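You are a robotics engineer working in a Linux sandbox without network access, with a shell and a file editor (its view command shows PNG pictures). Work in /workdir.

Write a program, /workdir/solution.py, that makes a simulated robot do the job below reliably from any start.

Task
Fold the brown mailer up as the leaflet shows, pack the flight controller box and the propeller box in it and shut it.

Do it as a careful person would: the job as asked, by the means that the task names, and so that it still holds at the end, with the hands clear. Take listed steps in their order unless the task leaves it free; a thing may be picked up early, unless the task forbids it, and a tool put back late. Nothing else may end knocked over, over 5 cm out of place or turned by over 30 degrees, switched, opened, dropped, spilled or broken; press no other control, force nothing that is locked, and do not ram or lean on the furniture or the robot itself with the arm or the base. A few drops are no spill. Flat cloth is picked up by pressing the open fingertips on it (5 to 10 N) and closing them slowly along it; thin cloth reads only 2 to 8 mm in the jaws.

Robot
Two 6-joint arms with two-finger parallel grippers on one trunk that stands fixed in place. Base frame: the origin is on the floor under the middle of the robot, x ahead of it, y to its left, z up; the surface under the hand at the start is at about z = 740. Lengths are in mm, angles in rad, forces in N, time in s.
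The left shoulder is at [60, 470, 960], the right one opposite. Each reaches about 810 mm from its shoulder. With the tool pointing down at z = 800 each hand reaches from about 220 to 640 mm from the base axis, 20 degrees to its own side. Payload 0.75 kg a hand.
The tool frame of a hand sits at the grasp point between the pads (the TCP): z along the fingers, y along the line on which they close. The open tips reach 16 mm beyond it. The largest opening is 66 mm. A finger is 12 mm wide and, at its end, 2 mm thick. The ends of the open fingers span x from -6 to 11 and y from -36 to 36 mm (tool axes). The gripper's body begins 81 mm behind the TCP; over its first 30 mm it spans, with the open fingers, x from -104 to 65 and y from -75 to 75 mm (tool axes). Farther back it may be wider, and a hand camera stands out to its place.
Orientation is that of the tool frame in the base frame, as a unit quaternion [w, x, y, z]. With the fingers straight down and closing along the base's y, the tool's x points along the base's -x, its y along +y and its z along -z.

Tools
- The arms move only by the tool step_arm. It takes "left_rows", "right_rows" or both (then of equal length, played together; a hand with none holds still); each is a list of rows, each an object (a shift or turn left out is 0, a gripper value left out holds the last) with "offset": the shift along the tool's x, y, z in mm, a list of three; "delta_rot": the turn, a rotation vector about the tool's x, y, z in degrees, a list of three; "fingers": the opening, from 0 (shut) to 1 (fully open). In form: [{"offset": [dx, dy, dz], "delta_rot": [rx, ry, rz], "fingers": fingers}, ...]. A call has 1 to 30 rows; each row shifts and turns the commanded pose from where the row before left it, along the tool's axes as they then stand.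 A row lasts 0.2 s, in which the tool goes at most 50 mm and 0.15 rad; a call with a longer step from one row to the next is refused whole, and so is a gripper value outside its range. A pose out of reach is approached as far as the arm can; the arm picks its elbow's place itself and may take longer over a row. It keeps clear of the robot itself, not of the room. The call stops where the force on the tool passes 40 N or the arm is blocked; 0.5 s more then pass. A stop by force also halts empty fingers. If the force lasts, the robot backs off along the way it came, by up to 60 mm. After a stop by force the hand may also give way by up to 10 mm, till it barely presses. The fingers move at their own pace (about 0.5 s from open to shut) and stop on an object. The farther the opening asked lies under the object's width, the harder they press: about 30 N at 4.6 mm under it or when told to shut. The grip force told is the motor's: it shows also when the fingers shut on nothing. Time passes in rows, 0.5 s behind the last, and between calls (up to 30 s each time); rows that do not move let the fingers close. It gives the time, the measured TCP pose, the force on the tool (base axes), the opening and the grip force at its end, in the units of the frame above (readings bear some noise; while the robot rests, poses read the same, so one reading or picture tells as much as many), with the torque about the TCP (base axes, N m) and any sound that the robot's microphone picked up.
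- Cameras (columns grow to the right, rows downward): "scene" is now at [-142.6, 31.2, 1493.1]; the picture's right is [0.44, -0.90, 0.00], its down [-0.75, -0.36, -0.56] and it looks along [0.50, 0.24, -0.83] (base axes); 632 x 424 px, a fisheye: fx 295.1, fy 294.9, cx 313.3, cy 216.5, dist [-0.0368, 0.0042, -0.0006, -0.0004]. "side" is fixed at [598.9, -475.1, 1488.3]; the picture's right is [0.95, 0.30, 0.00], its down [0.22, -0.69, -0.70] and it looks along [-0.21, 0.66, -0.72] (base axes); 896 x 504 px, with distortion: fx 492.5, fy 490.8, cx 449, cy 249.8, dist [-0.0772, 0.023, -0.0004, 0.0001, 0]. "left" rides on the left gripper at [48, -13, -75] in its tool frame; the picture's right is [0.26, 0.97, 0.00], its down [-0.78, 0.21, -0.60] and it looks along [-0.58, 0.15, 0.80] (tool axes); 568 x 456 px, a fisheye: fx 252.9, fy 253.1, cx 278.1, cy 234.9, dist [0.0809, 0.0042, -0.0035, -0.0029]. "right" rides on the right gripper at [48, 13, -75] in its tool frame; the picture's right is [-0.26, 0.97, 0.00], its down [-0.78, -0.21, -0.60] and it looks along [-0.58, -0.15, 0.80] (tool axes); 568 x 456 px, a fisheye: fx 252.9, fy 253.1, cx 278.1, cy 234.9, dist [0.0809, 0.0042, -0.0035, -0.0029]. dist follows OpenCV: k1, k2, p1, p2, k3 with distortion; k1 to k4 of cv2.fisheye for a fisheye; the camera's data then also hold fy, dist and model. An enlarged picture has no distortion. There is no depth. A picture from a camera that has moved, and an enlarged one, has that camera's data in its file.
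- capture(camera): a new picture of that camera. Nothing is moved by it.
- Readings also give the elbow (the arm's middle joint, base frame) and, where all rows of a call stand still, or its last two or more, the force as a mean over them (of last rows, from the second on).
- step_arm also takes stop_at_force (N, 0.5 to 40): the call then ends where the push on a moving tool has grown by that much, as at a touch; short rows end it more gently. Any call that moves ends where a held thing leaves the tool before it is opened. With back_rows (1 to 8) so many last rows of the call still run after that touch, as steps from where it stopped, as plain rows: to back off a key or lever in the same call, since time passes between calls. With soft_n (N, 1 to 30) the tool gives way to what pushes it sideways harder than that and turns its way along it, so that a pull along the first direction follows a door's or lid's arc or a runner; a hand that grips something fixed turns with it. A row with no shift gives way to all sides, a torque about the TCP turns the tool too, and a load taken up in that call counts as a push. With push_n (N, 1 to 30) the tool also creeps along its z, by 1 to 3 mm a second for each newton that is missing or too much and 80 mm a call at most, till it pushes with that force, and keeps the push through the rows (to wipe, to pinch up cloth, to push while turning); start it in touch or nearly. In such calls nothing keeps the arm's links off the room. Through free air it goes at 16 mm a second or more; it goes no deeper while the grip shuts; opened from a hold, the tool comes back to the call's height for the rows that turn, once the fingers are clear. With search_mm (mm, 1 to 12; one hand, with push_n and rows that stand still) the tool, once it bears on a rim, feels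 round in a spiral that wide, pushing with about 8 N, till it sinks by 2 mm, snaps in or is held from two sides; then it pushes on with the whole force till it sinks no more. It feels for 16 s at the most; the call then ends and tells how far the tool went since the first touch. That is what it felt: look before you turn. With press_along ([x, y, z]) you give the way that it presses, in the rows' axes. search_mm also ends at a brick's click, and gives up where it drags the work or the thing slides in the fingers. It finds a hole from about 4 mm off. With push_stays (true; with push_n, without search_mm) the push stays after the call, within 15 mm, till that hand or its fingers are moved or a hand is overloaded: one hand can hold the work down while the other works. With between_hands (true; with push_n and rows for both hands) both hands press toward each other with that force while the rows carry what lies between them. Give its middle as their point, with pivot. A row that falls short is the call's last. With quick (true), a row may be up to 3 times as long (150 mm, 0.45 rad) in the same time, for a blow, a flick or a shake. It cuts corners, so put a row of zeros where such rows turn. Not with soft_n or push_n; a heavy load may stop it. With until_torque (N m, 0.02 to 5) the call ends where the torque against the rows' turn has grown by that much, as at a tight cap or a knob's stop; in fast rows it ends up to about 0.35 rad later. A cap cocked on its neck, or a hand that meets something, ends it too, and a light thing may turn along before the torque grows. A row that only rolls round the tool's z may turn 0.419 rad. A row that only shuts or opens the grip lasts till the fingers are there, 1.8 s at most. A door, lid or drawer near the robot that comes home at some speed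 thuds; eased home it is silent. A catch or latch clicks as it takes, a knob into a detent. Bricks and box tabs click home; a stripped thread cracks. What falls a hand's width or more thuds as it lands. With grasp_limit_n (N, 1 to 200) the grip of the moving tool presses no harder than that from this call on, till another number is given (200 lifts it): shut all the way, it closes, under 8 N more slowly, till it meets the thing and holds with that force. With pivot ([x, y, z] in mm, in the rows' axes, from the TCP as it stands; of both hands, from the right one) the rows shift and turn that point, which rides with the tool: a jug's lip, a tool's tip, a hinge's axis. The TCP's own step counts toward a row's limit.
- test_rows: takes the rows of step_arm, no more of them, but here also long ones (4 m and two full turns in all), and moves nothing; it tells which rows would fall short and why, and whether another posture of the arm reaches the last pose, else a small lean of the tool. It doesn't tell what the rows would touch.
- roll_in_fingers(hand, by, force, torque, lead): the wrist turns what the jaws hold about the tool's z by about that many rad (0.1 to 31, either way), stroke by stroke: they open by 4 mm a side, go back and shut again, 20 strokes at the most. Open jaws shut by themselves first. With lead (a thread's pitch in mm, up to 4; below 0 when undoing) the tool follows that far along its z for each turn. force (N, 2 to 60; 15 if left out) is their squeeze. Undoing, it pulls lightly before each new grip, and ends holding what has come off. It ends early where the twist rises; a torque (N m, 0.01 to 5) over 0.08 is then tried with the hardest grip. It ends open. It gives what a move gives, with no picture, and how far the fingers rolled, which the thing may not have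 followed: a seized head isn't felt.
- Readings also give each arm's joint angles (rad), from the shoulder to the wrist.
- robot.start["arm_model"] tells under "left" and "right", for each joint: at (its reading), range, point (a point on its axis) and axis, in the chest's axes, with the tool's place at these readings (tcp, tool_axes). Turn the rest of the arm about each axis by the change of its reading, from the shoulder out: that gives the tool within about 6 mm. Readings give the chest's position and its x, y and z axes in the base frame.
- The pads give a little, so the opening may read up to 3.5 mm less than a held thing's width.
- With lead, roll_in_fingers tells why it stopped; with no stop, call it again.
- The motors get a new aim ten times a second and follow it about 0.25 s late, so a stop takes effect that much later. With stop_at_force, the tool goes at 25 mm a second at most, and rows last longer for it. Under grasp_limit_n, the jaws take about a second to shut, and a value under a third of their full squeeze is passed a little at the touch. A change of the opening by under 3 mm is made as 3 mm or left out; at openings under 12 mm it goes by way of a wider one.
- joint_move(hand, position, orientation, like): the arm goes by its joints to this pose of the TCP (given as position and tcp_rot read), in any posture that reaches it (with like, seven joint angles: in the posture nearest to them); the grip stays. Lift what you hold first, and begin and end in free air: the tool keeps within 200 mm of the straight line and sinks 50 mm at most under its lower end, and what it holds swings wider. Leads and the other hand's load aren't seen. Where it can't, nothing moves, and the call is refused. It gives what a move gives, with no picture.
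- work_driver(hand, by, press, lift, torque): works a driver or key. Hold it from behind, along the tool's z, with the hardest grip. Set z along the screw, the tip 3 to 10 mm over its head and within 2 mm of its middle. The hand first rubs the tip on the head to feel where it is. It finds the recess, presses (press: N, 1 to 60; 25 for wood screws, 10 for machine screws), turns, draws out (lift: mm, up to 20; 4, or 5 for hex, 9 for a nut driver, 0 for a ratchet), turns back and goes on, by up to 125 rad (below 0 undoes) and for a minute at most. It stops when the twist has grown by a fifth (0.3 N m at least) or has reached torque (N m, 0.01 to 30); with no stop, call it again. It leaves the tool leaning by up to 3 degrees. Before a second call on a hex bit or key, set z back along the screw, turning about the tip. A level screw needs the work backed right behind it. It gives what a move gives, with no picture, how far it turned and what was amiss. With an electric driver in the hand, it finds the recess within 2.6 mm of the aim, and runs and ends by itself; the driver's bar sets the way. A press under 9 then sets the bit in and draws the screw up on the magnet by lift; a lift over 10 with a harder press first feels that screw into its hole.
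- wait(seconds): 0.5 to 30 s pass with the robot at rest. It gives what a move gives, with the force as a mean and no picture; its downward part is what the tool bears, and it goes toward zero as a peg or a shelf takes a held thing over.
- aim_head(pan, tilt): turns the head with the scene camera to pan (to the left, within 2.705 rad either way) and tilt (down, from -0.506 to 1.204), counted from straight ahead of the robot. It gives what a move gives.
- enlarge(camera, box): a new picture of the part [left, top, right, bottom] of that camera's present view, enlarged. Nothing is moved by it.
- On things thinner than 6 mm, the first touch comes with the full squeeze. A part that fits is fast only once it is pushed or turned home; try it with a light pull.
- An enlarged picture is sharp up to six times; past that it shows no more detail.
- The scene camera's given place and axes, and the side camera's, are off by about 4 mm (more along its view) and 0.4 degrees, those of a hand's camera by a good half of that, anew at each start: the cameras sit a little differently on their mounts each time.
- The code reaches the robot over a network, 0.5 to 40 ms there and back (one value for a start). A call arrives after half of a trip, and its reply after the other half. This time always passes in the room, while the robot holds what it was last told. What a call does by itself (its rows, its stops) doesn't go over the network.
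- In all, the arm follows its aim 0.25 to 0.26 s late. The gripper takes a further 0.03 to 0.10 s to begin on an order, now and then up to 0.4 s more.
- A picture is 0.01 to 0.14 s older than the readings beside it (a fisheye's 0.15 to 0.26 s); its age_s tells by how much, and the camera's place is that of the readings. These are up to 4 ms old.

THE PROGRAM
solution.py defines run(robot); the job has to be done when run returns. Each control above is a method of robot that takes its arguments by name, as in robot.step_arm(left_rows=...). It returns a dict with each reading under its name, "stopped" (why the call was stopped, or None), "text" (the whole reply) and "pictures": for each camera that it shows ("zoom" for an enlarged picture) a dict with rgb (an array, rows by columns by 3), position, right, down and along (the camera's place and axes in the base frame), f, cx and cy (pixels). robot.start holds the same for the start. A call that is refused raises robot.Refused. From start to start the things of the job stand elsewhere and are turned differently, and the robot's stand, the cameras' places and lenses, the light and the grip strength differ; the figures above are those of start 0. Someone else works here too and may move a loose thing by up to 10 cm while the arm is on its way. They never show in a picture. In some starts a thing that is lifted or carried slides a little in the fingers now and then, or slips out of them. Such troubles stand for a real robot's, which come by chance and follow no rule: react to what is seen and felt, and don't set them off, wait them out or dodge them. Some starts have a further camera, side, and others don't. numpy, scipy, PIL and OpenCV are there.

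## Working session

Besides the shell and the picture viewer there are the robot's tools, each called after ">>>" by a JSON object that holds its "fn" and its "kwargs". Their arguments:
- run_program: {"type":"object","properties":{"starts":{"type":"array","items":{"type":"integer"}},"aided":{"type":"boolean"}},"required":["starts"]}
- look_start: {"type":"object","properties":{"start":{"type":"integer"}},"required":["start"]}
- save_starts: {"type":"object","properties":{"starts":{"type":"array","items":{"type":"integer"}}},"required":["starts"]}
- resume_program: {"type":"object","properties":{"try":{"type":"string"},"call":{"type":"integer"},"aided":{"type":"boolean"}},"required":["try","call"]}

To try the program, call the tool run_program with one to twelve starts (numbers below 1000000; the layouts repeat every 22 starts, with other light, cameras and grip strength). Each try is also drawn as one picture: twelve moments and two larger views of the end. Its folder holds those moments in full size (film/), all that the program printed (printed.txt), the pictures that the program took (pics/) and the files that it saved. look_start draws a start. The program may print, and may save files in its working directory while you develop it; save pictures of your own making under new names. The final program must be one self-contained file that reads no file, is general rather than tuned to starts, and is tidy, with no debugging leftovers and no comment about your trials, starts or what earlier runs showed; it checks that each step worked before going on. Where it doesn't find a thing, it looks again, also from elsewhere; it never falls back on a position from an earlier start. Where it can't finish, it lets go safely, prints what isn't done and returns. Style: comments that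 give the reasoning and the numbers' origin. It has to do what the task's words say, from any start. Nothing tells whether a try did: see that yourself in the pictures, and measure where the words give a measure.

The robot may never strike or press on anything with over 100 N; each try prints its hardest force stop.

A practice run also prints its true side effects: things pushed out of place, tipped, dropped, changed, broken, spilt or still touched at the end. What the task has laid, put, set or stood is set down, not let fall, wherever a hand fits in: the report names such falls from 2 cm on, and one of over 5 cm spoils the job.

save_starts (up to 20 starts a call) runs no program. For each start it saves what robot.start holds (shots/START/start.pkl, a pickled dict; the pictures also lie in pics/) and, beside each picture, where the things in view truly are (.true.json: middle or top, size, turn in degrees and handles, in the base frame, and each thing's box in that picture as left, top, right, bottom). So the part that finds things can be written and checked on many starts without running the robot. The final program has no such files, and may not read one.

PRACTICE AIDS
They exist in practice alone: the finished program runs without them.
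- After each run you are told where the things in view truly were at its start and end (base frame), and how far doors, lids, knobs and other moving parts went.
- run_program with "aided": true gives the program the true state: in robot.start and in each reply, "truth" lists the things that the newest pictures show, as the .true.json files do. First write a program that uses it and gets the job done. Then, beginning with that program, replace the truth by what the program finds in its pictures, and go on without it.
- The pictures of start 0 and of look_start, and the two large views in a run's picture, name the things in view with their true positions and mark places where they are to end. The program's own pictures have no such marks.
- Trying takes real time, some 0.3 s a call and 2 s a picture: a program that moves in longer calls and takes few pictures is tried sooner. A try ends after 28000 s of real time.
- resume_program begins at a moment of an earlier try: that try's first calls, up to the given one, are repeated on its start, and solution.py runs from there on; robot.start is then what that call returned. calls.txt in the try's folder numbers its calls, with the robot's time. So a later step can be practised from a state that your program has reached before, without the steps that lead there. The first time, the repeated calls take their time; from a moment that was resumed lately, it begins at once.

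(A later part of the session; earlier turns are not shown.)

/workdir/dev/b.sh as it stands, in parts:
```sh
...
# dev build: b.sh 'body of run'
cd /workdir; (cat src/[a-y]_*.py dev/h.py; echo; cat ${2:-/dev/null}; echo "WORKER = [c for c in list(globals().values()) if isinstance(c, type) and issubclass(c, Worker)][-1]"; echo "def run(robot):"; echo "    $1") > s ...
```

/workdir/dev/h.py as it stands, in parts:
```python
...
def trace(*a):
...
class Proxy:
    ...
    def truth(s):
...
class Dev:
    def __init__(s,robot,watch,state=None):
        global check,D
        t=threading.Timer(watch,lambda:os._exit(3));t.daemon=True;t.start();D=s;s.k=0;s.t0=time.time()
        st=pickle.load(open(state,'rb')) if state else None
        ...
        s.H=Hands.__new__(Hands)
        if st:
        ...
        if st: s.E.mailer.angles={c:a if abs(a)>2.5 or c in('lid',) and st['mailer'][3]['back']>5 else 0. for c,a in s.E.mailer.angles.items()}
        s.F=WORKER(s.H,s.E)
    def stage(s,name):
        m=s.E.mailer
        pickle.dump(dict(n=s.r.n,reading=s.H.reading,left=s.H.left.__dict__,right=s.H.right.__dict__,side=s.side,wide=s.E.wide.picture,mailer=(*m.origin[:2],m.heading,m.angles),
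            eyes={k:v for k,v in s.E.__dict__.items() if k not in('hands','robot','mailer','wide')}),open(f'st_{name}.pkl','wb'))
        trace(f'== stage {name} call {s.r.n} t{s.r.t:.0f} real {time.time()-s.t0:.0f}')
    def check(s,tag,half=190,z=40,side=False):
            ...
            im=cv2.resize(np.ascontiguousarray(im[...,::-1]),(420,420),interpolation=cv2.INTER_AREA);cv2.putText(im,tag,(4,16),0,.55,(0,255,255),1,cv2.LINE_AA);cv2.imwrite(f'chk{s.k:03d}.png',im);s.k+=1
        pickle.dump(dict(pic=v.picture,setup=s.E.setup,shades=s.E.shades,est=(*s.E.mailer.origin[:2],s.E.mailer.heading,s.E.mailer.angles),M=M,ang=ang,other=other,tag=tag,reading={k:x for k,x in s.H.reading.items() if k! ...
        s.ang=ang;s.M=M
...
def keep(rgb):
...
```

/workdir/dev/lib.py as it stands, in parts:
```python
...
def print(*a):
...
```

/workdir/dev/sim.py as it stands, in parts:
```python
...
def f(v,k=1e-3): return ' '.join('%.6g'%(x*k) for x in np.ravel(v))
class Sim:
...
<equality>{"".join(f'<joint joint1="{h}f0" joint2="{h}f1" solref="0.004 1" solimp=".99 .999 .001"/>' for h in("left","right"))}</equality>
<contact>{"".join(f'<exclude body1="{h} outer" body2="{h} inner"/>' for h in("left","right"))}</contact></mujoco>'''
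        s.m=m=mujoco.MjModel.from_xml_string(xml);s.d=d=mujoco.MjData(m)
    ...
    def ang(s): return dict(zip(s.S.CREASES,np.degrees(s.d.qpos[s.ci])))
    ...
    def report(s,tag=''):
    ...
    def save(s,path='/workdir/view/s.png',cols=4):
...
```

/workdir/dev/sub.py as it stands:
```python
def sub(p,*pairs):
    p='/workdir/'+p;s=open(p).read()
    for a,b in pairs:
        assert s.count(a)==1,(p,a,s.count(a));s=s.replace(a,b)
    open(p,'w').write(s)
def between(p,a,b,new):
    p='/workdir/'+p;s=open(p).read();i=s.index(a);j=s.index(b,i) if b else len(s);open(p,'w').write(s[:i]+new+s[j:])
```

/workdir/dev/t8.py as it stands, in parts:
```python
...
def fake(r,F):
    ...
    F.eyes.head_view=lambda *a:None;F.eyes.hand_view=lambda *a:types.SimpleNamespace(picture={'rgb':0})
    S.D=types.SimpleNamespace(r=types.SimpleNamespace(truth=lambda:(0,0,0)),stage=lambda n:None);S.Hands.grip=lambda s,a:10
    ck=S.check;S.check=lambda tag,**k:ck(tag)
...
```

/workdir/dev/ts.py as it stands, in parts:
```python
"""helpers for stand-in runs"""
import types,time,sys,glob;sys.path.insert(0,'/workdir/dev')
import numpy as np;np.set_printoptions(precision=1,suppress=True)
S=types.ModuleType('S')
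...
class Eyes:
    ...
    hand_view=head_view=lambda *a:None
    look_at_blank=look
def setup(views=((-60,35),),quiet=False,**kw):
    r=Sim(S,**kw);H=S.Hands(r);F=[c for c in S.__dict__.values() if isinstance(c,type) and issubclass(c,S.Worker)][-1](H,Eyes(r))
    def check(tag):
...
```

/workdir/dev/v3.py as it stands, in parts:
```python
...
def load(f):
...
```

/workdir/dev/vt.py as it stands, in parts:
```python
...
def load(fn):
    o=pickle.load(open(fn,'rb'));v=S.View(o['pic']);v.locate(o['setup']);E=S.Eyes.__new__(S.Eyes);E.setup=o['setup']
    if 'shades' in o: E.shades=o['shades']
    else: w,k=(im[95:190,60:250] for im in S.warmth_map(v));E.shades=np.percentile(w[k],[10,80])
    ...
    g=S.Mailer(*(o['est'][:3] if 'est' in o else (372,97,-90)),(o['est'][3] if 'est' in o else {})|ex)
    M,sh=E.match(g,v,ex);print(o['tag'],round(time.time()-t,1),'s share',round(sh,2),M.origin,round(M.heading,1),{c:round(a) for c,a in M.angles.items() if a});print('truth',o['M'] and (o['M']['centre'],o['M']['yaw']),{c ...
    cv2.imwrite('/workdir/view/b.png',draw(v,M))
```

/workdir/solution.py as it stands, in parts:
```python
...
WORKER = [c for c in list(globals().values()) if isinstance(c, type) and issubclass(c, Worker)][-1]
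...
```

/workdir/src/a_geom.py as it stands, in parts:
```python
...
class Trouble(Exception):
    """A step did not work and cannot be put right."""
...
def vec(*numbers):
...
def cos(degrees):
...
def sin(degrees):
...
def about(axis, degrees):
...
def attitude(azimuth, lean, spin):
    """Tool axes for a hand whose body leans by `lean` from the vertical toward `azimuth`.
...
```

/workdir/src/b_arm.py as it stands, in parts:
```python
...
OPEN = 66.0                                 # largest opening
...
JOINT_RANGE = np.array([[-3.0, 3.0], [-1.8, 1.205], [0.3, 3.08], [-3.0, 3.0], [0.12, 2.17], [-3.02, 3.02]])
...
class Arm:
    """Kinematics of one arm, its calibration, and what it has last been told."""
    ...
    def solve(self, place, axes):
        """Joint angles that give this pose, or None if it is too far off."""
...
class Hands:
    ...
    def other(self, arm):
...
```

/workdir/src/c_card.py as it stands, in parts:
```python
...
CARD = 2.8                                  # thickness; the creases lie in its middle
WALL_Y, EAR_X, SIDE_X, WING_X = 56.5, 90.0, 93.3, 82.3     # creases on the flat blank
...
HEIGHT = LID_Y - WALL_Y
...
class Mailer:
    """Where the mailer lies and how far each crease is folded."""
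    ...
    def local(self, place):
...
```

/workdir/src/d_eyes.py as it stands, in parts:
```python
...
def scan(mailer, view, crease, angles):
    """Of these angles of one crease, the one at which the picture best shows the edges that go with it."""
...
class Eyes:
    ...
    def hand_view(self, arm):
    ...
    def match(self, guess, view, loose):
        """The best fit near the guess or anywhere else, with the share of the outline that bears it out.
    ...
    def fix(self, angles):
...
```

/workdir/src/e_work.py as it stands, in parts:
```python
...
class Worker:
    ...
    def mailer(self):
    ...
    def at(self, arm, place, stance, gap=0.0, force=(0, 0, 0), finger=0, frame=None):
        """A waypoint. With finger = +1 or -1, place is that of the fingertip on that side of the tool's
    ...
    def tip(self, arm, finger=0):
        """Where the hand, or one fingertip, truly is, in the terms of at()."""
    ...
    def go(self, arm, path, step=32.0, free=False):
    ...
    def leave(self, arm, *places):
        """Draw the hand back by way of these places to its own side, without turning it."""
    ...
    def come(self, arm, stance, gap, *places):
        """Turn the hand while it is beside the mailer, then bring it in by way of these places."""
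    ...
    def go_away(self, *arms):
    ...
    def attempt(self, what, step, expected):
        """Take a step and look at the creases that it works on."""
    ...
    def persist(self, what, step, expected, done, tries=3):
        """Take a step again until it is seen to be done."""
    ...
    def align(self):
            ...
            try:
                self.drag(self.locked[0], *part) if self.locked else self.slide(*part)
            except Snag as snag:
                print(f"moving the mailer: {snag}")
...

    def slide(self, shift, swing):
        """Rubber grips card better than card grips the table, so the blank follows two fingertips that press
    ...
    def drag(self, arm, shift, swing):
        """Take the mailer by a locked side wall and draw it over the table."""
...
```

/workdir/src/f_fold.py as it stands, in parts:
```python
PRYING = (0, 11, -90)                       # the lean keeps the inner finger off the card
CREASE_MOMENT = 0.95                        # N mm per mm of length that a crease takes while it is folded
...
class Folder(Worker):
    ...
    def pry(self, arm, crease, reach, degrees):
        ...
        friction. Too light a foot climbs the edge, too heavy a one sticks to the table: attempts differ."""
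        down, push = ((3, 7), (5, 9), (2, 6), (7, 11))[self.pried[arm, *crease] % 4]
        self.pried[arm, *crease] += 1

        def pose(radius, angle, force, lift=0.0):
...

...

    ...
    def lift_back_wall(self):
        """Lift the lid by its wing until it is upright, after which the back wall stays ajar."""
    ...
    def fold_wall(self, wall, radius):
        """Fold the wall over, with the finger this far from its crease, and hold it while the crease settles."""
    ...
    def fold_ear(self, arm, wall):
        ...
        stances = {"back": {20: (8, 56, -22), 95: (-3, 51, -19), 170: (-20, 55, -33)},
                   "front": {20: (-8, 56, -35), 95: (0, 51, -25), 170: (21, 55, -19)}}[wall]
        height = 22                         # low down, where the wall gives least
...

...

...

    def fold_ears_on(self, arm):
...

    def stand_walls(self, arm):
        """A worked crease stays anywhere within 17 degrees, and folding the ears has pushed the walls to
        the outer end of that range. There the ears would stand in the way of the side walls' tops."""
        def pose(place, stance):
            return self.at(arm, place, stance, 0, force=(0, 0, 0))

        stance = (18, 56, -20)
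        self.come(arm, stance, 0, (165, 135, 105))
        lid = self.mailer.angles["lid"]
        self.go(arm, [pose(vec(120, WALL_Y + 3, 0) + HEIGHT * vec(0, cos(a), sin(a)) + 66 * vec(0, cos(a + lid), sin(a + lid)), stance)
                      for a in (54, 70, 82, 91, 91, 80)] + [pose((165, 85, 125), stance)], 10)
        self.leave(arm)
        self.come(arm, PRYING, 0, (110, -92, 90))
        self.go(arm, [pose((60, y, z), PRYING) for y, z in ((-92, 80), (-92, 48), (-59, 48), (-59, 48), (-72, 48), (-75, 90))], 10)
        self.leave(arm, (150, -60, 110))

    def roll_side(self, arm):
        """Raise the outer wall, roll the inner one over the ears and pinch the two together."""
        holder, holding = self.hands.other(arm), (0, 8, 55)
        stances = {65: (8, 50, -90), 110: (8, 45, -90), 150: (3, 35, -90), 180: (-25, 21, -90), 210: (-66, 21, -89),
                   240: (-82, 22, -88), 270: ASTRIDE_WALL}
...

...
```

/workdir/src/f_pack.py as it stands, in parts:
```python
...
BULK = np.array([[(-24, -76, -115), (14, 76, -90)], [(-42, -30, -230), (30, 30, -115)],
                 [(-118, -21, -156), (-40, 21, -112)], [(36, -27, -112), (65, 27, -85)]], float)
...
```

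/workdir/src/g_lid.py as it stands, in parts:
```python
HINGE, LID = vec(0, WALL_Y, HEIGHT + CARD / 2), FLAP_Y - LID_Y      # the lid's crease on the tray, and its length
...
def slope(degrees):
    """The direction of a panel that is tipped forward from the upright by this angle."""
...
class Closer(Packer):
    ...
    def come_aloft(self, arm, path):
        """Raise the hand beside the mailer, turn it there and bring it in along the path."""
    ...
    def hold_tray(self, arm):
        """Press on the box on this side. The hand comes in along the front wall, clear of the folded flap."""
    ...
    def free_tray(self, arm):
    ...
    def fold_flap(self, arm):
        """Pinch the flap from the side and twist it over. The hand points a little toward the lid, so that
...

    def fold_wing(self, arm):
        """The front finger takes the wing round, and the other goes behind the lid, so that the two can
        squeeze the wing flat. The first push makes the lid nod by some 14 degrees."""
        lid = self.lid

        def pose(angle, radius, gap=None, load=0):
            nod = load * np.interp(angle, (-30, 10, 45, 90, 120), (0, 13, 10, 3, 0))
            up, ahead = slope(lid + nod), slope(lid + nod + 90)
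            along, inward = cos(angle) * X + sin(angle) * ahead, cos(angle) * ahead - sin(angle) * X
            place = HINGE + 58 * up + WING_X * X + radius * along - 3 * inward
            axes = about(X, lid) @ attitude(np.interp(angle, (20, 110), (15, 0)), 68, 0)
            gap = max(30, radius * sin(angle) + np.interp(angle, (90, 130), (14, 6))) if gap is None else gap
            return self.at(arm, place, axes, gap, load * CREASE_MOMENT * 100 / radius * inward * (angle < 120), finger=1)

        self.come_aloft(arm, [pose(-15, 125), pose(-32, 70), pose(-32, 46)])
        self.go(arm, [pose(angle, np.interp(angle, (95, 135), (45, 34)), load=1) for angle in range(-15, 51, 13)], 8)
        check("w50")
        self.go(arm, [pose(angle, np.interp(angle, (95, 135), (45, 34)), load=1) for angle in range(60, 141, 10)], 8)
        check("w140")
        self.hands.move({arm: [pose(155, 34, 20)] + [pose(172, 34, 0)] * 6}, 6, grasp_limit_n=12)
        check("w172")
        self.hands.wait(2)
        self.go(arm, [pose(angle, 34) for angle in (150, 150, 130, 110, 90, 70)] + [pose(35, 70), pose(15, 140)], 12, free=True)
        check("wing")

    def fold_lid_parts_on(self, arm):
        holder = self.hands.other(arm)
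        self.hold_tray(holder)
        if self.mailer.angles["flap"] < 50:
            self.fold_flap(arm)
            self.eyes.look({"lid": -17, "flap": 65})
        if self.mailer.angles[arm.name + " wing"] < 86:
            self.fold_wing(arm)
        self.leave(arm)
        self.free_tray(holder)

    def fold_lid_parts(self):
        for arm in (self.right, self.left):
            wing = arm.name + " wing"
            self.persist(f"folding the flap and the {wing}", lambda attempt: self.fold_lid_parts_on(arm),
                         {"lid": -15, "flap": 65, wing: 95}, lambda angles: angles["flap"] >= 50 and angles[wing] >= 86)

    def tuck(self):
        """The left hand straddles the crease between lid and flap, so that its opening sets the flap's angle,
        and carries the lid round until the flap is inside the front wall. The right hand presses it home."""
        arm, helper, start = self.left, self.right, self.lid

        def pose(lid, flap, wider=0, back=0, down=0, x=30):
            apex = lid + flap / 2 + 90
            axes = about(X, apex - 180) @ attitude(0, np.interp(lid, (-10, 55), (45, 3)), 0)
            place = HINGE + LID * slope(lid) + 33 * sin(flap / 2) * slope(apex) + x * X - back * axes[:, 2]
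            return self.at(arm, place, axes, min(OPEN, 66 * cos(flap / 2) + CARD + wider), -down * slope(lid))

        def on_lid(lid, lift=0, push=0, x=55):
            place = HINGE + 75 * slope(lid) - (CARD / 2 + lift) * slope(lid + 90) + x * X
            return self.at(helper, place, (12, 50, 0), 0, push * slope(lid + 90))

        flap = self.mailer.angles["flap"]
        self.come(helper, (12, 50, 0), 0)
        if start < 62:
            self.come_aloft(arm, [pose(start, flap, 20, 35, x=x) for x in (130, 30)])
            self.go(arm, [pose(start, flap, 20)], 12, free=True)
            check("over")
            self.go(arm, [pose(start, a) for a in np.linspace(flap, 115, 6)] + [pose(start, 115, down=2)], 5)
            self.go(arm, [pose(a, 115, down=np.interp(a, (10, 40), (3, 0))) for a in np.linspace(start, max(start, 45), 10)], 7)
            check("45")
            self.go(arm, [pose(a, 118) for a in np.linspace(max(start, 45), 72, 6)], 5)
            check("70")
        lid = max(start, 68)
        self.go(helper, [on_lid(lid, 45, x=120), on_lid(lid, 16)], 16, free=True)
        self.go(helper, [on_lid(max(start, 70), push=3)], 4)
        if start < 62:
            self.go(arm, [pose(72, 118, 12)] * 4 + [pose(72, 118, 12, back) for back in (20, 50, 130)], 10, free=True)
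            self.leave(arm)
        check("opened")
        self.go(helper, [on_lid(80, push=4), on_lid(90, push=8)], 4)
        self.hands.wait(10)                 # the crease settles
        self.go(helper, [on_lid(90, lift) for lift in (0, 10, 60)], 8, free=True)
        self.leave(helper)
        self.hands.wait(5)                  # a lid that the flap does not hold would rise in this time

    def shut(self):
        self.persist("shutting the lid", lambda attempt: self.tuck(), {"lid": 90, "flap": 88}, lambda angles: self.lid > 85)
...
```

```bash
cd /workdir; cp -r src bak/src_0410; cat > /tmp/ed2.py <<'E'
import sys;sys.path.insert(0,'/workdir/dev')
from sub import *
sub('src/f_fold.py',
("""        down, push = ((3, 7), (5, 9), (2, 6), (7, 11))[self.pried[arm, *crease] % 4]
        self.pried[arm, *crease] += 1
""","""        down, push = ((3, 7), (5, 9), (2, 6), (7, 11))[self.pried[arm, reach] % 4]
        self.pried[arm, reach] += 1
"""))
sub('src/e_work.py',
("""                self.drag(self.locked[0], *part) if self.locked else self.slide(*part)
""","""                if self.locked:
                    self.drag(self.locked[0], *part)
                else:
                    self.slide(*part)
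"""))
between('src/g_lid.py','    def fold_wing(self','    def tuck(self','''    def fold_wing(self, arm):
        """The front finger takes the wing round, and the other goes behind the lid, so that the two can
        squeeze the wing flat. The push makes the lid nod, so the finger goes in short steps and follows it."""
        wing, start = arm.name + " wing", self.lid

        def root(lid):
            return HINGE + 58 * slope(lid) + WING_X * X

        def pose(lid, angle, radius=None, gap=None, load=0):
            radius, ahead = radius or np.interp(angle, (50, 95, 135), (45, 41, 34)), slope(lid + 90)
            along, inward = cos(angle) * X + sin(angle) * ahead, cos(angle) * ahead - sin(angle) * X
            axes = about(X, start) @ attitude(np.interp(angle, (20, 110), (15, 0)), 68, 0)
            gap = max(30, radius * sin(angle) + np.interp(angle, (90, 130), (14, 6))) if gap is None else gap
            force = load * CREASE_MOMENT * 100 / radius * inward
            return self.at(arm, root(lid) + radius * along - 3 * inward, axes, gap, force, finger=1)

        angle = np.clip(self.mailer.angles[wing], 0, 80)
        self.come_aloft(arm, [pose(start, -5, 110), pose(start, -24, 70), pose(start, -28, 46)])
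        self.go(arm, [pose(start, a) for a in np.linspace(-15, angle - 5, 4)], 10)
        for _ in range(12):
            self.go(arm, [pose(self.lid + 2, angle + on, load=1) for on in (0, 10, 20)], 8)
            self.eyes.look({"lid": self.mailer.angles["lid"] + 2, wing: angle + 15}, within=16)
            finger = self.tip(arm, 1) - root(self.lid)
            angle = np.degrees(np.arctan2(finger @ slope(self.lid + 90), finger[0])) + 4
            trace("wing", self.lid, angle, np.linalg.norm(finger))
            if angle > 85:
                break
        check("w90")
        lid = max(start, self.lid - 7)      # from here on the push turns against the lid, which comes back
        self.go(arm, [pose(np.interp(a, (100, 130), (self.lid, lid)), a, load=a < 120) for a in range(100, 141, 10)], 8)
        check("w140")
        self.hands.move({arm: [pose(lid, 155, gap=20)] + [pose(lid, 172, gap=0)] * 6}, 6, grasp_limit_n=12)
        self.hands.wait(2)
        way_out = [(150, 34), (150, 34), (130, 34), (110, 34), (90, 34), (70, 34), (35, 70), (20, 120)]
        self.go(arm, [pose(lid, *spot) for spot in way_out], 12, free=True)
        check("wing")

    def fold_lid_parts_on(self, arm):
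        holder = self.hands.other(arm)
        self.hold_tray(holder)
        if self.mailer.angles["flap"] < 50:
            self.fold_flap(arm)
            self.eyes.look({"lid": -17, "flap": 65})
        if self.mailer.angles[arm.name + " wing"] < 86:
            self.fold_wing(arm)
        self.leave(arm)
        self.free_tray(holder)

    def fold_lid_parts(self):
        for arm in self.arms:
            wing = arm.name + " wing"
            self.persist(f"folding the flap and the {wing}", lambda: self.fold_lid_parts_on(arm),
                         {"lid": -15, "flap": 65, wing: 95}, lambda angles: angles["flap"] >= 50 and angles[wing] >= 86, tries=4)

''')
E
python3 /tmp/ed2.py; cat > dev/feas.py <<'E'
"""reach margins of every step as the mailer's pose varies"""
from ts import S,np,types
import sys,pickle,traceback
S.trace=S.check=S.keep=lambda *a,**k:None;S.D=types.SimpleNamespace(stage=lambda n:0)
st=pickle.load(open('/workdir/shots/0/start.pkl','rb'))
class H(S.Hands):
    def __init__(s):
        s.reading=st;s.clicks=0;s.left,s.right=S.Arm('left',st),S.Arm('right',st);s.rec=[];s.now={};s.g={}
    def where(s,a): return s.now[a]
    def gap(s,a): return s.g.get(a,66)
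    def grip(s,a): return 10
    def wait(s,t): pass
    def move(s,paths,*a,**k):
        fr=[f for f in traceback.extract_stack()[:-1] if '/src/' in f.filename]
        tag=' '.join(f'{f.name}:{f.lineno}' for f in fr if f.name not in('go','<lambda>','persist'))
        for arm,path in paths.items():
            for i,p in enumerate(path):
                if 'go_away' not in tag: s.rec.append((arm,p.place,p.axes,tag+f'#{i}'))
                s.now[arm]=(p.place,p.axes);q=arm.solve(p.place,p.axes);arm.force=p.force
                if q is not None: arm.q=q
                if p.gap is not None: s.g[arm]=p.gap
        s.clicks+=2
def record(step,ang,pose=(372,84,-90)):
    h=H();E=types.SimpleNamespace(mailer=S.Mailer(*pose,ang),hand_view=lambda a:None,fix=lambda a:0,see=lambda *a:0)
    def look(ex=None,view=None,within=180): E.mailer.angles|={k:v for k,v in (ex or {}).items() if k!='lid' or within<100}
    E.look=look;F=[c for c in S.__dict__.values() if isinstance(c,type) and issubclass(c,S.Worker)][-1](h,E);F.go_away(*F.arms)
    step(F);m=S.Mailer(*pose)
    return [(a,m.local(p),m.axes.T@r,t) for a,p,r,t in h.rec]
def margins(rec,pose):
    m=S.Mailer(*pose);best={'joint':(9,''),'body':(999,''),'reach':(999,'')}
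    for a,p,r,t in rec:
        p,r=m.origin+m.axes@p,m.axes@r;w=p-S.HAND*r[:,2];q=a.solve(p,r)
        if q is None: j=(-1,a.name[0]+' far')
        else:
            d=np.minimum(q-S.JOINT_RANGE[:,0],S.JOINT_RANGE[:,1]-q);j=(d.min(),f'{a.name[0]}{d.argmin()}')
        low=p[0]+np.minimum(S.BULK[:,0]*r[0],S.BULK[:,1]*r[0]).sum(axis=1).min()
        b=min(w[0]-212+max(0,w[2]-950),low-190+max(0,p[2]-800))
        for k,v in(('joint',(j[0],j[1]+' '+t)),('body',(b,a.name[0]+' '+t))):
            if v[0]<best[k][0]: best[k]=v
    return best
walls={'back':85,'front':88,'lid':-25,'left wing':18}
ears=walls|{f'{s} {e} ear':92 for s in('left','right') for e in('front','back')}
def tray(lid,**k): return ears|{f'{s} {p}':a for s in('left','right') for p,a in(('outer',90),('top',80),('inner',100))}|{'back':90,'lid':lid}|k
STEPS={'lift':(lambda F:F.lift_back_wall(),{}),'back':(lambda F:F.fold_wall(S.BACK,57),{'back':42}),'back2':(lambda F:F.fold_wall(S.BACK,61),{'back':82}),'front':(lambda F:F.fold_wall(S.FRONT,53),{'back':85,'lid':-25}),
 'earsL':(lambda F:F.fold_ears_on(F.left),walls),'earsR':(lambda F:F.fold_ears_on(F.right),walls|{'front':74,'back':70}),
 'rollL':(lambda F:F.roll_side(F.left),ears),'rollR':(lambda F:F.roll_side(F.right),ears)}
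for lid in(-36,-17,5):
    STEPS[f'lidL{lid}']=(lambda F:F.fold_lid_parts_on(F.left),tray(lid))
    STEPS[f'lidR{lid}']=(lambda F:F.fold_lid_parts_on(F.right),tray(lid,flap=70))
    STEPS[f'tuck{lid}']=(lambda F:F.tuck(),tray(lid,flap=70))
if __name__=='__main__':
  for name in [n for n in STEPS if not sys.argv[1:] or any(n.startswith(a) for a in sys.argv[1:])]:
    rec=record(*STEPS[name]);rec=[r for i,r in enumerate(rec) if i==0 or np.abs(r[1]-rec[i-1][1]).max()+100*np.abs(r[2]-rec[i-1][2]).max()>.5]
    print('==',name,len(rec));seen={}
    for x in(358,372,385):
        print(f'x{x}',end=' ')
        for y in(72,84,96):
            for h in(-96,-90,-84):
                b=margins(rec,(x,y,h));print(f'{b["joint"][0]*100:3.0f}/{b["body"][0]:3.0f}',end=' ')
                if b['joint'][0]<.04: seen[b['joint'][1]]=seen.get(b['joint'][1],0)+1
                if b['body'][0]<-15: seen['B'+b['body'][1]]=seen.get('B'+b['body'][1],0)+1
            print('|',end='')
        print()
    for k,v in seen.items(): print('    ',v,k)
E
cd dev; python3 feas.py lid tuck
```

```text
== lidL-36 75
x358   2/-26  15/-23  24/-20 |  3/-26  15/-23  24/-20 |  3/-26  15/-23  19/-20 |
x372  -4/-12  10/ -9  21/ -6 | -3/-12  11/ -9  21/ -6 | -3/-12  11/ -9  16/ -6 |
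x385 -11/  1   6/  4  18/  7 |-10/  1   6/  4  18/  7 | -9/  1   7/  4  13/  7 |
     9 l1 fold_lid_parts_on:101 fold_wing:74 come_aloft:18#3
     9 Br fold_lid_parts_on:96 hold_tray:29 come:61#3
== lidR-36 50
x358  15/-20   2/-23 -24/-26 | 14/-20  -0/-23 -100/-26 | 12/-20  -3/-23 -100/-26 |
x372  11/ -6  -4/ -9 -100/-12 | 10/ -6  -7/ -9 -100/-12 |  8/ -6 -10/ -9 -100/-12 |
x385   7/  7 -11/  4 -100/  1 |  6/  7 -14/  4 -100/  1 |  4/  7 -19/  4 -100/  1 |
     9 Bl fold_lid_parts_on:96 hold_tray:29 come:61#3
     11 r1 fold_lid_parts_on:101 fold_wing:74 come_aloft:18#4
     7 r far fold_lid_parts_on:101 fold_wing:74 come_aloft:18#3
     1 r far fold_lid_parts_on:101 fold_wing:74 come_aloft:18#2
== tuck-36 39
x358 -100/-18 -100/-19  -1/-23 |-100/-18 -100/-19   1/-23 |-100/-18 -23/-19   3/-23 |
x372 -100/ -4 -100/ -5 -10/ -9 |-100/ -4 -100/ -5  -7/ -9 |-100/ -4 -100/ -5  -5/ -9 |
x385 -100/  9 -100/  8 -100/  4 |-100/  9 -100/  8 -21/  4 |-100/  9 -100/  8 -17/  4 |
     12 l far tuck:129 come_aloft:18#2
     9 Bl tuck:135#5
     6 l far tuck:129 come_aloft:18#3
     9 l1 tuck:129 come_aloft:18#3
== lidL-17 75
x358  23/-26  26/-23  28/-20 | 19/-26  22/-23  24/-20 | 13/-26  16/-23  19/-20 |
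x372  18/-12  24/ -9  26/ -6 | 16/-12  19/ -9  21/ -6 |  9/-12  13/ -9  16/ -6 |
x385  13/  1  21/  4  24/  7 | 13/  1  16/  4  19/  7 |  6/  1  10/  4  13/  7 |
     9 Br fold_lid_parts_on:96 hold_tray:29 come:61#3
== lidR-17 50
x358  33/-20  22/-23   7/-26 | 31/-20  20/-23   4/-26 | 30/-20  18/-23   1/-26 |
x372  29/ -6  17/ -9   0/-12 | 28/ -6  15/ -9  -3/-12 | 26/ -6  13/ -9  -7/-12 |
x385  26/  7  13/  4  -8/  1 | 24/  7  11/  4 -14/  1 | 23/  7   8/  4 -100/  1 |
     9 Bl fold_lid_parts_on:96 hold_tray:29 come:61#3
     6 r1 fold_lid_parts_on:101 fold_wing:74 come_aloft:18#4
     1 r far fold_lid_parts_on:101 fold_wing:74 come_aloft:18#4
== tuck-17 39
x358  -1/-18  16/-19  27/-23 |  2/-18  15/-19  25/-23 |  2/-18  13/-19  24/-23 |
x372 -100/ -4  10/ -5  24/ -9 |-100/ -4  12/ -5  23/ -9 | -8/ -4  11/ -5  22/ -9 |
x385 -100/  9   1/  8  19/  4 |-100/  9   4/  8  20/  4 |-100/  9   7/  8  20/  4 |
     4 l1 tuck:129 come_aloft:18#3
     9 Bl tuck:135#5
     1 l4 tuck:129 come_aloft:18#1
     4 l far tuck:129 come_aloft:18#3
     1 l far tuck:129 come_aloft:18#2
== lidL5 75
x358  24/-26  26/-23  22/-20 | 19/-26  22/-23  22/-20 | 13/-26  16/-23  19/-20 |
x372  21/-12  24/ -9  26/ -6 | 16/-12  19/ -9  21/ -6 |  9/-12  13/ -9  16/ -6 |
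x385  19/  1  21/  4  24/  7 | 13/  1  16/  4  19/  7 |  6/  1  10/  4  13/  7 |
     9 Br fold_lid_parts_on:96 hold_tray:29 come:61#3
== lidR5 50
x358  38/-20  43/-23  32/-26 | 37/-20  41/-23  30/-26 | 32/-20  39/-23  28/-26 |
x372  39/ -6  39/ -9  28/-12 | 34/ -6  38/ -9  26/-12 | 29/ -6  36/ -9  24/-12 |
x385  35/  7  36/  4  24/  1 | 31/  7  34/  4  22/  1 | 26/  7  32/  4  19/  1 |
     9 Bl fold_lid_parts_on:96 hold_tray:29 come:61#3
== tuck5 39
x358  18/-18  31/-19  42/-23 | 15/-18  29/-19  40/-23 | 13/-18  26/-19  39/-23 |
x372  16/ -4  28/ -5  40/ -9 | 13/ -4  26/ -5  38/ -9 | 11/ -4  24/ -5  37/ -9 |
x385  12/  9  26/  8  37/  4 | 11/  9  24/  8  36/  4 |  9/  9  22/  8  35/  4 |
     9 Bl tuck:135#5
```

```bash
cd /workdir; cat > /tmp/ed3.py <<'E'
import sys;sys.path.insert(0,'/workdir/dev')
from sub import *
sub('src/g_lid.py',
("""            axes = about(X, start) @ attitude(np.interp(angle, (20, 110), (15, 0)), 68, 0)
""","""            axes = about(X, start) @ attitude(np.interp(angle, (20, 110), (slant, 0)), 68, 0)
"""),
("""        wing, start = arm.name + " wing", self.lid
""","""        wing, start = arm.name + " wing", self.lid
        slant = np.interp(start, (-30, 0), (-2, 15))    # the farther back the lid leans, the less reach is to spare
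"""),
("[pose(start, -5, 110), pose(start, -24, 70), pose(start, -28, 46)]","[pose(start, -8, 105), pose(start, -19, 70), pose(start, -25, 46)]"),
)
between('src/g_lid.py','    def tuck(self',None,'''    def tuck(self):
        """The left hand straddles the crease between lid and flap, so that its opening sets the flap's angle,
        and carries the lid round until the flap is inside the front wall. The right hand presses it home."""
        arm, helper, start = self.left, self.right, self.lid

        def pose(lid, flap, wider=0, back=0, down=0, x=30):
            apex = lid + flap / 2 + 90
            axes = about(X, apex - 180) @ attitude(0, np.interp(lid, (-32, -10, 55), (68, 48, 3)), 0)
            place = HINGE + LID * slope(lid) + 33 * sin(flap / 2) * slope(apex) + x * X - back * axes[:, 2]
            return self.at(arm, place, axes, min(OPEN, 66 * cos(flap / 2) + CARD + wider), -down * slope(lid))

        def on_lid(lid, lift=0, push=0, x=55):
            place = HINGE + 75 * slope(lid) - (CARD / 2 + lift) * slope(lid + 90) + x * X
            return self.at(helper, place, (12, 50, 0), 0, push * slope(lid + 90))

        flap = self.mailer.angles["flap"]
        self.come(helper, (12, 50, 0), 0)
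        if start < 62:
            self.come_aloft(arm, [pose(start, flap, 20, 35, x=x) for x in (100, 30)])
            self.go(arm, [pose(start, flap, 20)], 12, free=True)
            check("over")
            self.go(arm, [pose(start, a) for a in np.linspace(flap, 115, 6)] + [pose(start, 115, down=2)], 5)
            self.go(arm, [pose(a, 115, down=np.interp(a, (10, 40), (3, 0))) for a in np.linspace(start, max(start, 45), 10)], 7)
            check("45")
            self.go(arm, [pose(a, 118) for a in np.linspace(max(start, 45), 72, 6)], 5)
            check("70")
        lid = max(start, 68)
        self.go(helper, [on_lid(lid, 45, x=120), on_lid(lid, 16)], 16, free=True)
        self.go(helper, [on_lid(max(start, 70), push=3)], 4)
        if start < 62:
            self.go(arm, [pose(72, 118, 12)] * 4 + [pose(72, 118, 12, back) for back in (20, 50, 130)], 10, free=True)
            self.leave(arm)
        check("opened")
        self.go(helper, [on_lid(80, push=4), on_lid(90, push=8)], 4)
        self.hands.wait(10)                 # the crease settles
        self.go(helper, [on_lid(90, lift) for lift in (0, 10, 60)], 8, free=True)
        self.leave(helper)
        self.hands.wait(5)                  # a lid that the flap does not hold would rise in this time

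    def measure_lid(self):
        """From above, a shut lid looks much like one that stands ajar. So a hand's camera looks along the crease."""
        self.come(self.right, (0, 72, 0), OPEN, (235, 0, 100))
        self.hands.wait(0.6)
        view = self.eyes.hand_view(self.right)
        keep(view.picture["rgb"])
        D.save("side", view)
        for crease, angles in (("lid", np.arange(-30, 91, 3)), ("flap", np.arange(54, 91, 3))):
            self.mailer.angles[crease] = scan(self.mailer, view, crease, angles)
        trace("side view", self.mailer.angles["lid"], self.mailer.angles["flap"])
        self.go_away(*self.arms)

    def shut(self):
        for _ in range(3):
            self.attempt("shutting the lid", self.tuck, {"lid": 90, "flap": 88})
            self.measure_lid()
            check("end", side=True)
            if self.lid > 85:
                return
        raise Trouble("the lid does not stay shut")
''')
E
python3 /tmp/ed3.py; cd dev; python3 feas.py lidL-36 lidR- tuck-
```

```text
== lidL-36 75
x358  24/-26  26/-23  28/-20 | 19/-26  22/-23  24/-20 | 13/-26  16/-23  19/-20 |
x372  21/-12  24/ -9  26/ -6 | 16/-12  19/ -9  21/ -6 |  9/-12  13/ -9  16/ -6 |
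x385  18/  1  21/  4  24/  7 | 13/  1  16/  4  19/  7 |  6/  1  10/  4  13/  7 |
     9 Br fold_lid_parts_on:97 hold_tray:29 come:61#3
== lidR-36 50
x358  36/-20  27/-23  14/-26 | 35/-20  25/-23  12/-26 | 32/-20  23/-23  10/-26 |
x372  33/ -6  23/ -9   9/-12 | 32/ -6  21/ -9   7/-12 | 29/ -6  20/ -9   5/-12 |
x385  30/  7  19/  4   4/  1 | 29/  7  17/  4   1/  1 | 26/  7  16/  4  -2/  1 |
     9 Bl fold_lid_parts_on:97 hold_tray:29 come:61#3
     2 r1 fold_lid_parts_on:102 fold_wing:75 come_aloft:18#4
== tuck-36 39
x358  14/-18  24/-19  33/-23 | 15/-18  25/-19  33/-23 | 13/-18  26/-19  33/-23 |
x372   9/ -4  20/ -5  29/ -9 | 11/ -4  21/ -5  30/ -9 | 11/ -4  22/ -5  31/ -9 |
x385   4/  9  16/  8  26/  4 |  5/  9  17/  8  27/  4 |  7/  9  18/  8  27/  4 |
     9 Bl tuck:136#5
     1 l1 tuck:130 come_aloft:18#3
== lidR-17 50
x358  42/-20  34/-23  23/-26 | 37/-20  33/-23  21/-26 | 32/-20  31/-23  19/-26 |
x372  39/ -6  31/ -9  18/-12 | 34/ -6  29/ -9  16/-12 | 29/ -6  27/ -9  14/-12 |
x385  35/  7  27/  4  14/  1 | 31/  7  25/  4  11/  1 | 26/  7  24/  4   9/  1 |
     9 Bl fold_lid_parts_on:97 hold_tray:29 come:61#3
== tuck-17 39
x358  15/-18  26/-19  35/-23 | 14/-18  24/-19  33/-23 | 12/-18  22/-19  32/-23 |
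x372  12/ -4  24/ -5  34/ -9 | 11/ -4  22/ -5  32/ -9 | 10/ -4  20/ -5  30/ -9 |
x385   5/  9  20/  8  31/  4 |  7/  9  20/  8  31/  4 |  7/  9  19/  8  29/  4 |
     9 Bl tuck:136#5
```

```bash
cd /workdir; cat > /tmp/ed4.py <<'E'
import sys;sys.path.insert(0,'/workdir/dev')
from sub import *
between('src/f_fold.py','    def stand_walls(self','    def roll_side(self','''    def stand_walls(self, arm):
        """A worked crease stays anywhere within 17 degrees, and folding the ears has pushed the walls to
        the outer end of that range. There the ears would stand in the way of the side walls' tops."""
        stance, lid = (18, 56, -20), self.mailer.angles["lid"]

        def behind_lid(back, x=76):
            place = vec(x, WALL_Y + 3, 0) + HEIGHT * vec(0, cos(back), sin(back)) + 50 * vec(0, cos(back + lid), sin(back + lid))
            return self.at(arm, place, stance)

        self.come(arm, stance, 0)
        self.go(arm, [behind_lid(58, 170), behind_lid(58)], 20, free=True)
        self.go(arm, [behind_lid(back) for back in (70, 82, 92, 92)], 10)
        check("stand")
        self.go(arm, [behind_lid(78), behind_lid(70, 170)], 10)
        self.leave(arm)
        self.come(arm, PRYING, 0, (110, -92, 90))
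        self.go(arm, [self.at(arm, (60, y, z), PRYING) for y, z in ((-92, 80), (-92, 48), (-59, 48), (-59, 48), (-72, 48), (-75, 90))], 10)
        self.leave(arm, (150, -60, 110))

''')
sub('src/g_lid.py',("""        for crease, angles in (("lid", np""","""        self.mailer.angles["flap"] = 80
        for crease, angles in (("lid", np"""))
sub('dev/ts.py',("    look_at_blank=look\n","    look_at_blank=look\n    def fix(s,a): pass\n"))
sub('dev/t8.py',("stage=lambda n:None)","stage=lambda n:None,save=lambda *a:None)"))
sub('dev/h.py',
("        s.F=WORKER(s.H,s.E)\n","""        s.F=WORKER(s.H,s.E)
        if st:
            s.E.__dict__.setdefault('fixed',set());s.F.locked=[getattr(s.H,n) for n in st.get('locked',[])];s.F.short=st.get('short',0.)
    def save(s,tag,v):
        m=s.E.mailer;pickle.dump(dict(pic=v.picture,place=v.place,axes=v.axes,q=v.q,read_tool=v.read_tool,arm=v.arm and v.arm.name,setup=s.E.setup,shades=s.E.shades,est=(*m.origin[:2],m.heading,dict(m.angles)),fixed=s.E.fixed,truth=s.r.truth()),open(f'{tag}{s.r.n:04d}.pkl','wb'))
"""),
("side=s.side,wide","side=s.side,locked=[a.name for a in s.F.locked],short=s.F.short,wide"),
("shades=s.E.shades,est=(*s.E.mailer.origin[:2]","shades=s.E.shades,fixed=s.E.fixed,est=(*s.E.mailer.origin[:2]"),
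)
sub('dev/vt.py',("E.setup=o['setup']\n","E.setup=o['setup'];E.fixed=o.get('fixed',set())\n"),("E.match(g,v,ex)","E.match(g,v,{c:np.arange(-45.5,125,4) for c in ex})"))
E
python3 /tmp/ed4.py; cat > dev/t11.py <<'E'
from t8 import *
import sys
for lid in(-31,-15):
    a={'back':78,'front':80,'lid':lid,'left wing':21}
    for sd in('left','right'):
        for e in('front','back'): a[f'{sd} {e} ear']=90
    r,H,F=setup(pose=(372,84,-90),angles=a,quiet=True,views=((60,30),(150,30)));fake(r,F)
    F.go_away(*F.arms);F.eyes.look()
    attempt(r,lambda:F.stand_walls(F.left),lambda:S.check('end'),cols=4)
E
cd dev; python3 t11.py; python3 feas.py lift back front ears roll
```

```text
[stand] t12 M(372,84,-90) tilt0 front=8/75 back=5/63 lid=-6/-11 LFE=90/90 LBE=90/90 LW=21/21 RFE=90/90 RBE=90/90
[end] t29 M(372,84,-90) tilt0 front=8/75 back=5/63 lid=-6/-11 LFE=90/90 LBE=90/90 LW=21/21 RFE=90/90 RBE=90/90
real 2.8 calls 9
[stand] t12 M(372,84,-90) tilt0 front=8/75 back=3/58 lid=-5/-5 LFE=90/90 LBE=90/90 LW=21/21 RFE=90/90 RBE=90/90
[end] t29 M(372,84,-90) tilt0 front=8/75 back=3/58 lid=-5/-5 LFE=90/90 LBE=90/90 LW=21/21 RFE=90/90 RBE=90/90
real 2.7 calls 9
== lift 54
x358  18/-33  23/-26  20/-22 | 19/-33  19/-26  16/-22 | 18/-33  16/-26  12/-22 |
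x372  13/-19  20/-12  17/ -8 | 14/-19  16/-12  13/ -8 | 15/-19  12/-12   9/ -8 |
x385   9/ -6  17/  1  13/  5 | 10/ -6  13/  1   9/  5 | 11/ -6   9/  1   5/  5 |
     9 Br lift_back_wall:90 hold_blank:65 come:61#2
     3 Br lift_back_wall:92 hold_blank:63#1
== back 40
x358  28/-35  32/-31  21/-28 | 24/-35  28/-31  23/-28 | 20/-35  25/-31  25/-28 |
x372  26/-21  30/-17  20/-14 | 23/-21  27/-17  22/-14 | 19/-21  24/-17  24/-14 |
x385  25/ -8  29/ -4  18/ -1 | 22/ -8  26/ -4  20/ -1 | 18/ -8  22/ -4  23/ -1 |
     15 Br fold_wall:123 hold_blank:65 come:61#3
== back2 36
x358  28/-35  32/-31  21/-28 | 24/-35  28/-31  23/-28 | 20/-35  25/-31  25/-28 |
x372  26/-21  30/-17  20/-14 | 23/-21  27/-17  22/-14 | 19/-21  24/-17  24/-14 |
x385  25/ -8  29/ -4  18/ -1 | 22/ -8  26/ -4  20/ -1 | 18/ -8  22/ -4  23/ -1 |
     15 Br fold_wall:123 hold_blank:65 come:61#3
== front 93
x358  18/  1  19/-11   9/-37 | 13/  1  14/-11  13/-37 |  7/  1   8/-11   9/-37 |
x372  15/ 15  16/  3  15/-23 |  9/ 15  10/  3  11/-23 |  3/ 15   4/  3   5/-23 |
x385  12/ 28  13/ 16  13/-10 |  6/ 28   7/ 16   8/-10 | -3/ 28  -1/ 16   0/-10 |
     6 Bl fold_wall:121 lift_front_wall:110#0
     5 r1 fold_wall:121 lift_front_wall:114 hold_blank:66 hold:229#0
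== earsL 92
x358  26/ -1  31/-24  27/-44 | 27/ -1  29/-24  24/-44 | 28/ -1  27/-24  22/-44 |
x372  21/ 13  31/-10  29/-30 | 22/ 13  32/-10  27/-30 | 23/ 13  31/-10  25/-30 |
x385  15/ 26  27/  3  32/-17 | 17/ 26  28/  3  30/-17 | 19/ 26  29/  3  28/-17 |
     12 Bl fold_ears_on:176 fold_ear:164#2
== earsR 74
x358  15/-50  25/-29  14/ -7 | 13/-50  23/-29  12/ -7 | 12/-50  21/-29   9/ -7 |
x372  21/-36  21/-15   9/  7 | 19/-36  19/-15   7/  7 | 18/-36  18/-15   4/  7 |
x385  24/-23  18/ -2   4/ 20 | 21/-23  16/ -2   1/ 20 | 19/-23  14/ -2  -2/ 20 |
     15 Br fold_ears_on:176 fold_ear:164#2
     2 r1 fold_ears_on:176 fold_ear:164#2
== rollL 83
x358  25/ 49  24/ 49  23/ 44 | 21/ 49  20/ 49  19/ 44 | 16/ 49  15/ 49  14/ 44 |
x372  23/ 63  21/ 63  20/ 58 | 18/ 63  17/ 63  15/ 58 | 13/ 63  11/ 63  10/ 58 |
x385  20/ 76  18/ 76  17/ 71 | 15/ 76  13/ 76  11/ 71 |  9/ 76   7/ 76   5/ 71 |
== rollR 83
x358  32/ 44  40/ 49  43/ 49 | 34/ 44  40/ 49  40/ 49 | 35/ 44  36/ 49  37/ 49 |
x372  35/ 58  41/ 63  42/ 63 | 36/ 58  38/ 63  38/ 63 | 33/ 58  34/ 63  35/ 63 |
x385  38/ 71  39/ 76  40/ 76 | 35/ 71  36/ 76  37/ 76 | 31/ 71  32/ 76  33/ 76 |
```

```bash
cd /workdir/dev; cat > /tmp/m.py <<'E'
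import sys;sys.path.insert(0,'/workdir/dev')
from feas import *
h=H();m=S.Mailer(372,84,-94)
for st_ in((-8,56,-35),(0,56,-35),(4,56,-35),(4,56,-15),(-2,50,-35),(2,50,-25)):
  for ang,rad in((-45,66),(-45,42),(-40,62)):
    root=S.vec(90,-(56.5+2),22);p=root+rad*S.vec(S.cos(ang),S.sin(ang),0)+7*S.Z
    P=m.pose(p,S.attitude(*st_));r=P.axes;w=P.place-S.HAND*r[:,2];low=P.place[0]+np.minimum(S.BULK[:,0]*r[0],S.BULK[:,1]*r[0]).sum(axis=1).min()
    q=h.right.solve(P.place,r);print(st_,ang,rad,round(w[0]-212),round(low-190),round(1.205-q[1],2),end=' | ')
  print()
E
python3 /tmp/m.py; sed -i "s/'back':78,'front':80/'back':84,'front':86/; s/    F.go_away(\*F.arms);F.eyes.look()/    for g in range(r.m.ngeom):\n        if 'ear' in r.gn[g] and 'fore' not in r.gn[g]: r.m.geom_contype[g]=r.m.geom_conaffinity[g]=0\n    F.go_away(*F.arms);F.eyes.look();S.check('0')/" t11.py; python3 t11.py
```

```text
(-8, 56, -35) -45 66 8 -22 0.63 | (-8, 56, -35) -45 42 26 -4 0.6 | (-8, 56, -35) -40 62 15 -15 0.62 | 
(0, 56, -35) -45 66 33 -8 0.61 | (0, 56, -35) -45 42 51 10 0.59 | (0, 56, -35) -40 62 40 -1 0.61 | 
(4, 56, -35) -45 66 46 0 0.61 | (4, 56, -35) -45 42 64 18 0.58 | (4, 56, -35) -40 62 52 6 0.6 | 
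(4, 56, -15) -45 66 46 -9 0.61 | (4, 56, -15) -45 42 64 9 0.58 | (4, 56, -15) -40 62 52 -2 0.6 | 
(-2, 50, -35) -45 66 28 -11 0.67 | (-2, 50, -35) -45 42 46 7 0.63 | (-2, 50, -35) -40 62 35 -4 0.66 | 
(2, 50, -25) -45 66 40 -9 0.66 | (2, 50, -25) -45 42 58 9 0.62 | (2, 50, -25) -40 62 47 -2 0.65 | 
[0] t3 M(372,84,-90) tilt0 front=8/80 back=4/66 lid=-5/-7 LFE=90/90 LBE=90/90 LW=21/21 RFE=90/90 RBE=90/90
[stand] t12 M(372,84,-90) tilt0 front=8/80 back=4/66 lid=-5/-7 LFE=90/90 LBE=90/90 LW=21/21 RFE=90/90 RBE=90/90
[end] t29 M(372,84,-90) tilt0 front=8/80 back=4/66 lid=-5/-7 LFE=90/90 LBE=90/90 LW=21/21 RFE=90/90 RBE=90/90
real 2.6 calls 9
[0] t3 M(372,84,-90) tilt0 front=8/80 back=3/65 lid=-4/-3 LFE=90/90 LBE=90/90 LW=21/21 RFE=90/90 RBE=90/90
[stand] t12 M(372,84,-90) tilt0 front=8/80 back=3/65 lid=-4/-3 LFE=90/90 LBE=90/90 LW=21/21 RFE=90/90 RBE=90/90
[end] t29 M(372,84,-90) tilt0 front=8/80 back=3/65 lid=-4/-3 LFE=90/90 LBE=90/90 LW=21/21 RFE=90/90 RBE=90/90
real 2.0 calls 9
```

```bash
cd /workdir/dev; cat > /tmp/m.py <<'E'
import sys;sys.path.insert(0,'/workdir/dev')
from t8 import *
for a in({'back':84,'front':86,'lid':-15},{'back':88,'front':88,'lid':-18,'left wing':18}):
  for ear in(0,90):
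    b=dict(a)
    for sd in('left','right'):
        for e in('front','back'): b[f'{sd} {e} ear']=ear
    r,H,F=setup(pose=(372,84,-90),angles=b,quiet=True);r.report('x')
E
python3 /tmp/m.py; cat t7.py
```

```text
[x] t1 M(372,84,-90) tilt0 front=8/79 back=4/65 lid=-6/-9
[x] t1 M(372,84,-90) tilt0 front=8/80 back=3/65 lid=-4/-3 LFE=90/90 LBE=90/90 RFE=90/90 RBE=90/90
[x] t1 M(372,84,-90) tilt0 front=8/81 back=3/71 lid=-2/-1 LW=18/18
[x] t1 M(372,84,-90) tilt0 front=8/81 back=3/71 lid=-3/-2 LFE=90/90 LBE=90/90 LW=18/18 RFE=90/90 RBE=90/90
from t6 import *
import t6
def fake(r,F):
    def find(box,view,middle,reach):
        b=r.d.body('box%d'%F.boxes.index(box));R=b.xmat.reshape(3,3);box.place=b.xpos*1e3-9*S.Z;box.heading=np.degrees(np.arctan2(R[1,0],R[0,0]));return True
    S.Box.find=find;S.keep=lambda *a:None
    F.eyes.head_view=lambda *a:None;F.eyes.hand_view=lambda *a:types.SimpleNamespace(picture={'rgb':0})
    S.D=types.SimpleNamespace(r=types.SimpleNamespace(truth=lambda:(0,0,0)))
    ck=S.check;S.check=lambda tag,**k:ck(tag)
    for n in('lid','flap'): r.m.dof_armature[r.m.joint(n).dofadr[0]]=5e-5
if __name__=='__main__':
    r,H,F=tray(boxes=((507,-133,0),(360,479,1)),views=((-60,35),));fake(r,F)
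    attempt(r,F.pack_both,F.fold_lid_parts,F.tuck,cols=6)
```

```bash
cd /workdir/dev; cat > /tmp/m.py <<'E'
import sys;sys.path.insert(0,'/workdir/dev')
from t8 import *
import sim
old=sim.Sim.tick
def tick(s):
    old(s)
    if s.n<5 or s.n==29: print(s.n,round(s.ang()['front']),round(s.ang()['back']),{(s.gn[c.geom1],s.gn[c.geom2],round(c.dist*1e3,1)) for c in s.d.contact if 'box' not in s.gn[c.geom2]})
sim.Sim.tick=tick
r,H,F=setup(pose=(372,84,-90),angles={'back':88,'front':88,'lid':-18},quiet=True);r.report('x')
E
python3 /tmp/m.py
```

```text
1 5 -5 {('c base', 'c back', -0.0), ('table', 'c left inner', -0.0), ('table', 'c lid', -0.3), ('c base', 'c left outer', -0.0), ('table', 'c right inner', -0.0), ('table', 'c left back ear', -0.4), ('c base', 'c front', -0.1), ('table', 'c back', -0.4), ('table', 'c right back ear', -0.4), ('c base', 'c right outer', -0.0)}
2 8 9 {('table', 'c left inner', -0.0), ('c base', 'c left outer', -0.0), ('c base', 'c front', -0.2), ('c base', 'c back', -0.2), ('table', 'c right inner', -0.0), ('c base', 'c right outer', -0.0)}
3 8 4 {('table', 'c left inner', -0.0), ('c base', 'c front', -0.2), ('table', 'c right inner', -0.0), ('c base', 'c back', -0.1), ('c base', 'c right outer', -0.0)}
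4 8 2 {('table', 'c left inner', -0.0), ('c base', 'c left outer', -0.0), ('c base', 'c front', -0.2), ('table', 'c right inner', -0.0), ('c base', 'c back', -0.1), ('c base', 'c right outer', -0.0)}
29 8 3 {('table', 'c left inner', -0.0), ('c base', 'c left outer', -0.0), ('c base', 'c front', -0.2), ('table', 'c right inner', -0.0), ('c base', 'c back', -0.1), ('c base', 'c right outer', -0.0)}
[x] t1 M(372,84,-90) tilt0 front=8/81 back=3/71 lid=-2/-1
```

```bash
cd /workdir/dev; python3 - <<'E'
from sub import *
sub('dev/sim.py',("<contact>{","<contact>{\"\".join(f'<exclude body1=\"base\" body2=\"{h}\"/>' for h in(\"front\",\"back\",\"left outer\",\"right outer\"))}{"))
sub('src/f_fold.py',('''"front": {20: (-8, 56, -35), 95''','''"front": {-45: (3, 56, -35), 20: (-8, 56, -35), 95'''))
E
sed -i "s/'back':84,'front':86/'back':78,'front':80/" t11.py; python3 t11.py
```

```text
[0] t3 M(372,84,-90) tilt0 front=80/80 back=74/78 lid=-29/-28 LFE=90/90 LBE=90/90 LW=21/21 RFE=90/90 RBE=90/90
[stand] t12 M(372,84,-90) tilt0 front=80/80 back=90/78 lid=-20/-22 LFE=90/90 LBE=90/90 LW=22/21 RFE=90/90 RBE=90/90
      hits left f~left wing 0.5
[end] t29 M(372,84,-90) tilt0 front=80/80 back=74/78 lid=-23/-22 LFE=90/90 LBE=90/90 LW=21/21 RFE=90/90 RBE=90/90
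      hits left f~left wing 0.5, left f~front 1.4
real 2.4 calls 9
[0] t3 M(372,84,-90) tilt0 front=80/80 back=75/78 lid=-16/-15 LFE=90/90 LBE=90/90 LW=21/21 RFE=90/90 RBE=90/90
[stand] t12 M(372,84,-90) tilt0 front=80/80 back=91/78 lid=-13/-15 LFE=90/90 LBE=90/90 LW=21/21 RFE=90/90 RBE=90/90
      hits left f~left wing 0.8, left f~lid 1.0
[end] t29 M(372,84,-90) tilt0 front=80/80 back=75/78 lid=-16/-15 LFE=90/90 LBE=90/90 LW=21/21 RFE=90/90 RBE=90/90
      hits left f~lid 1.4, left f~left wing 1.9, left f~front 1.4
real 2.4 calls 9
```

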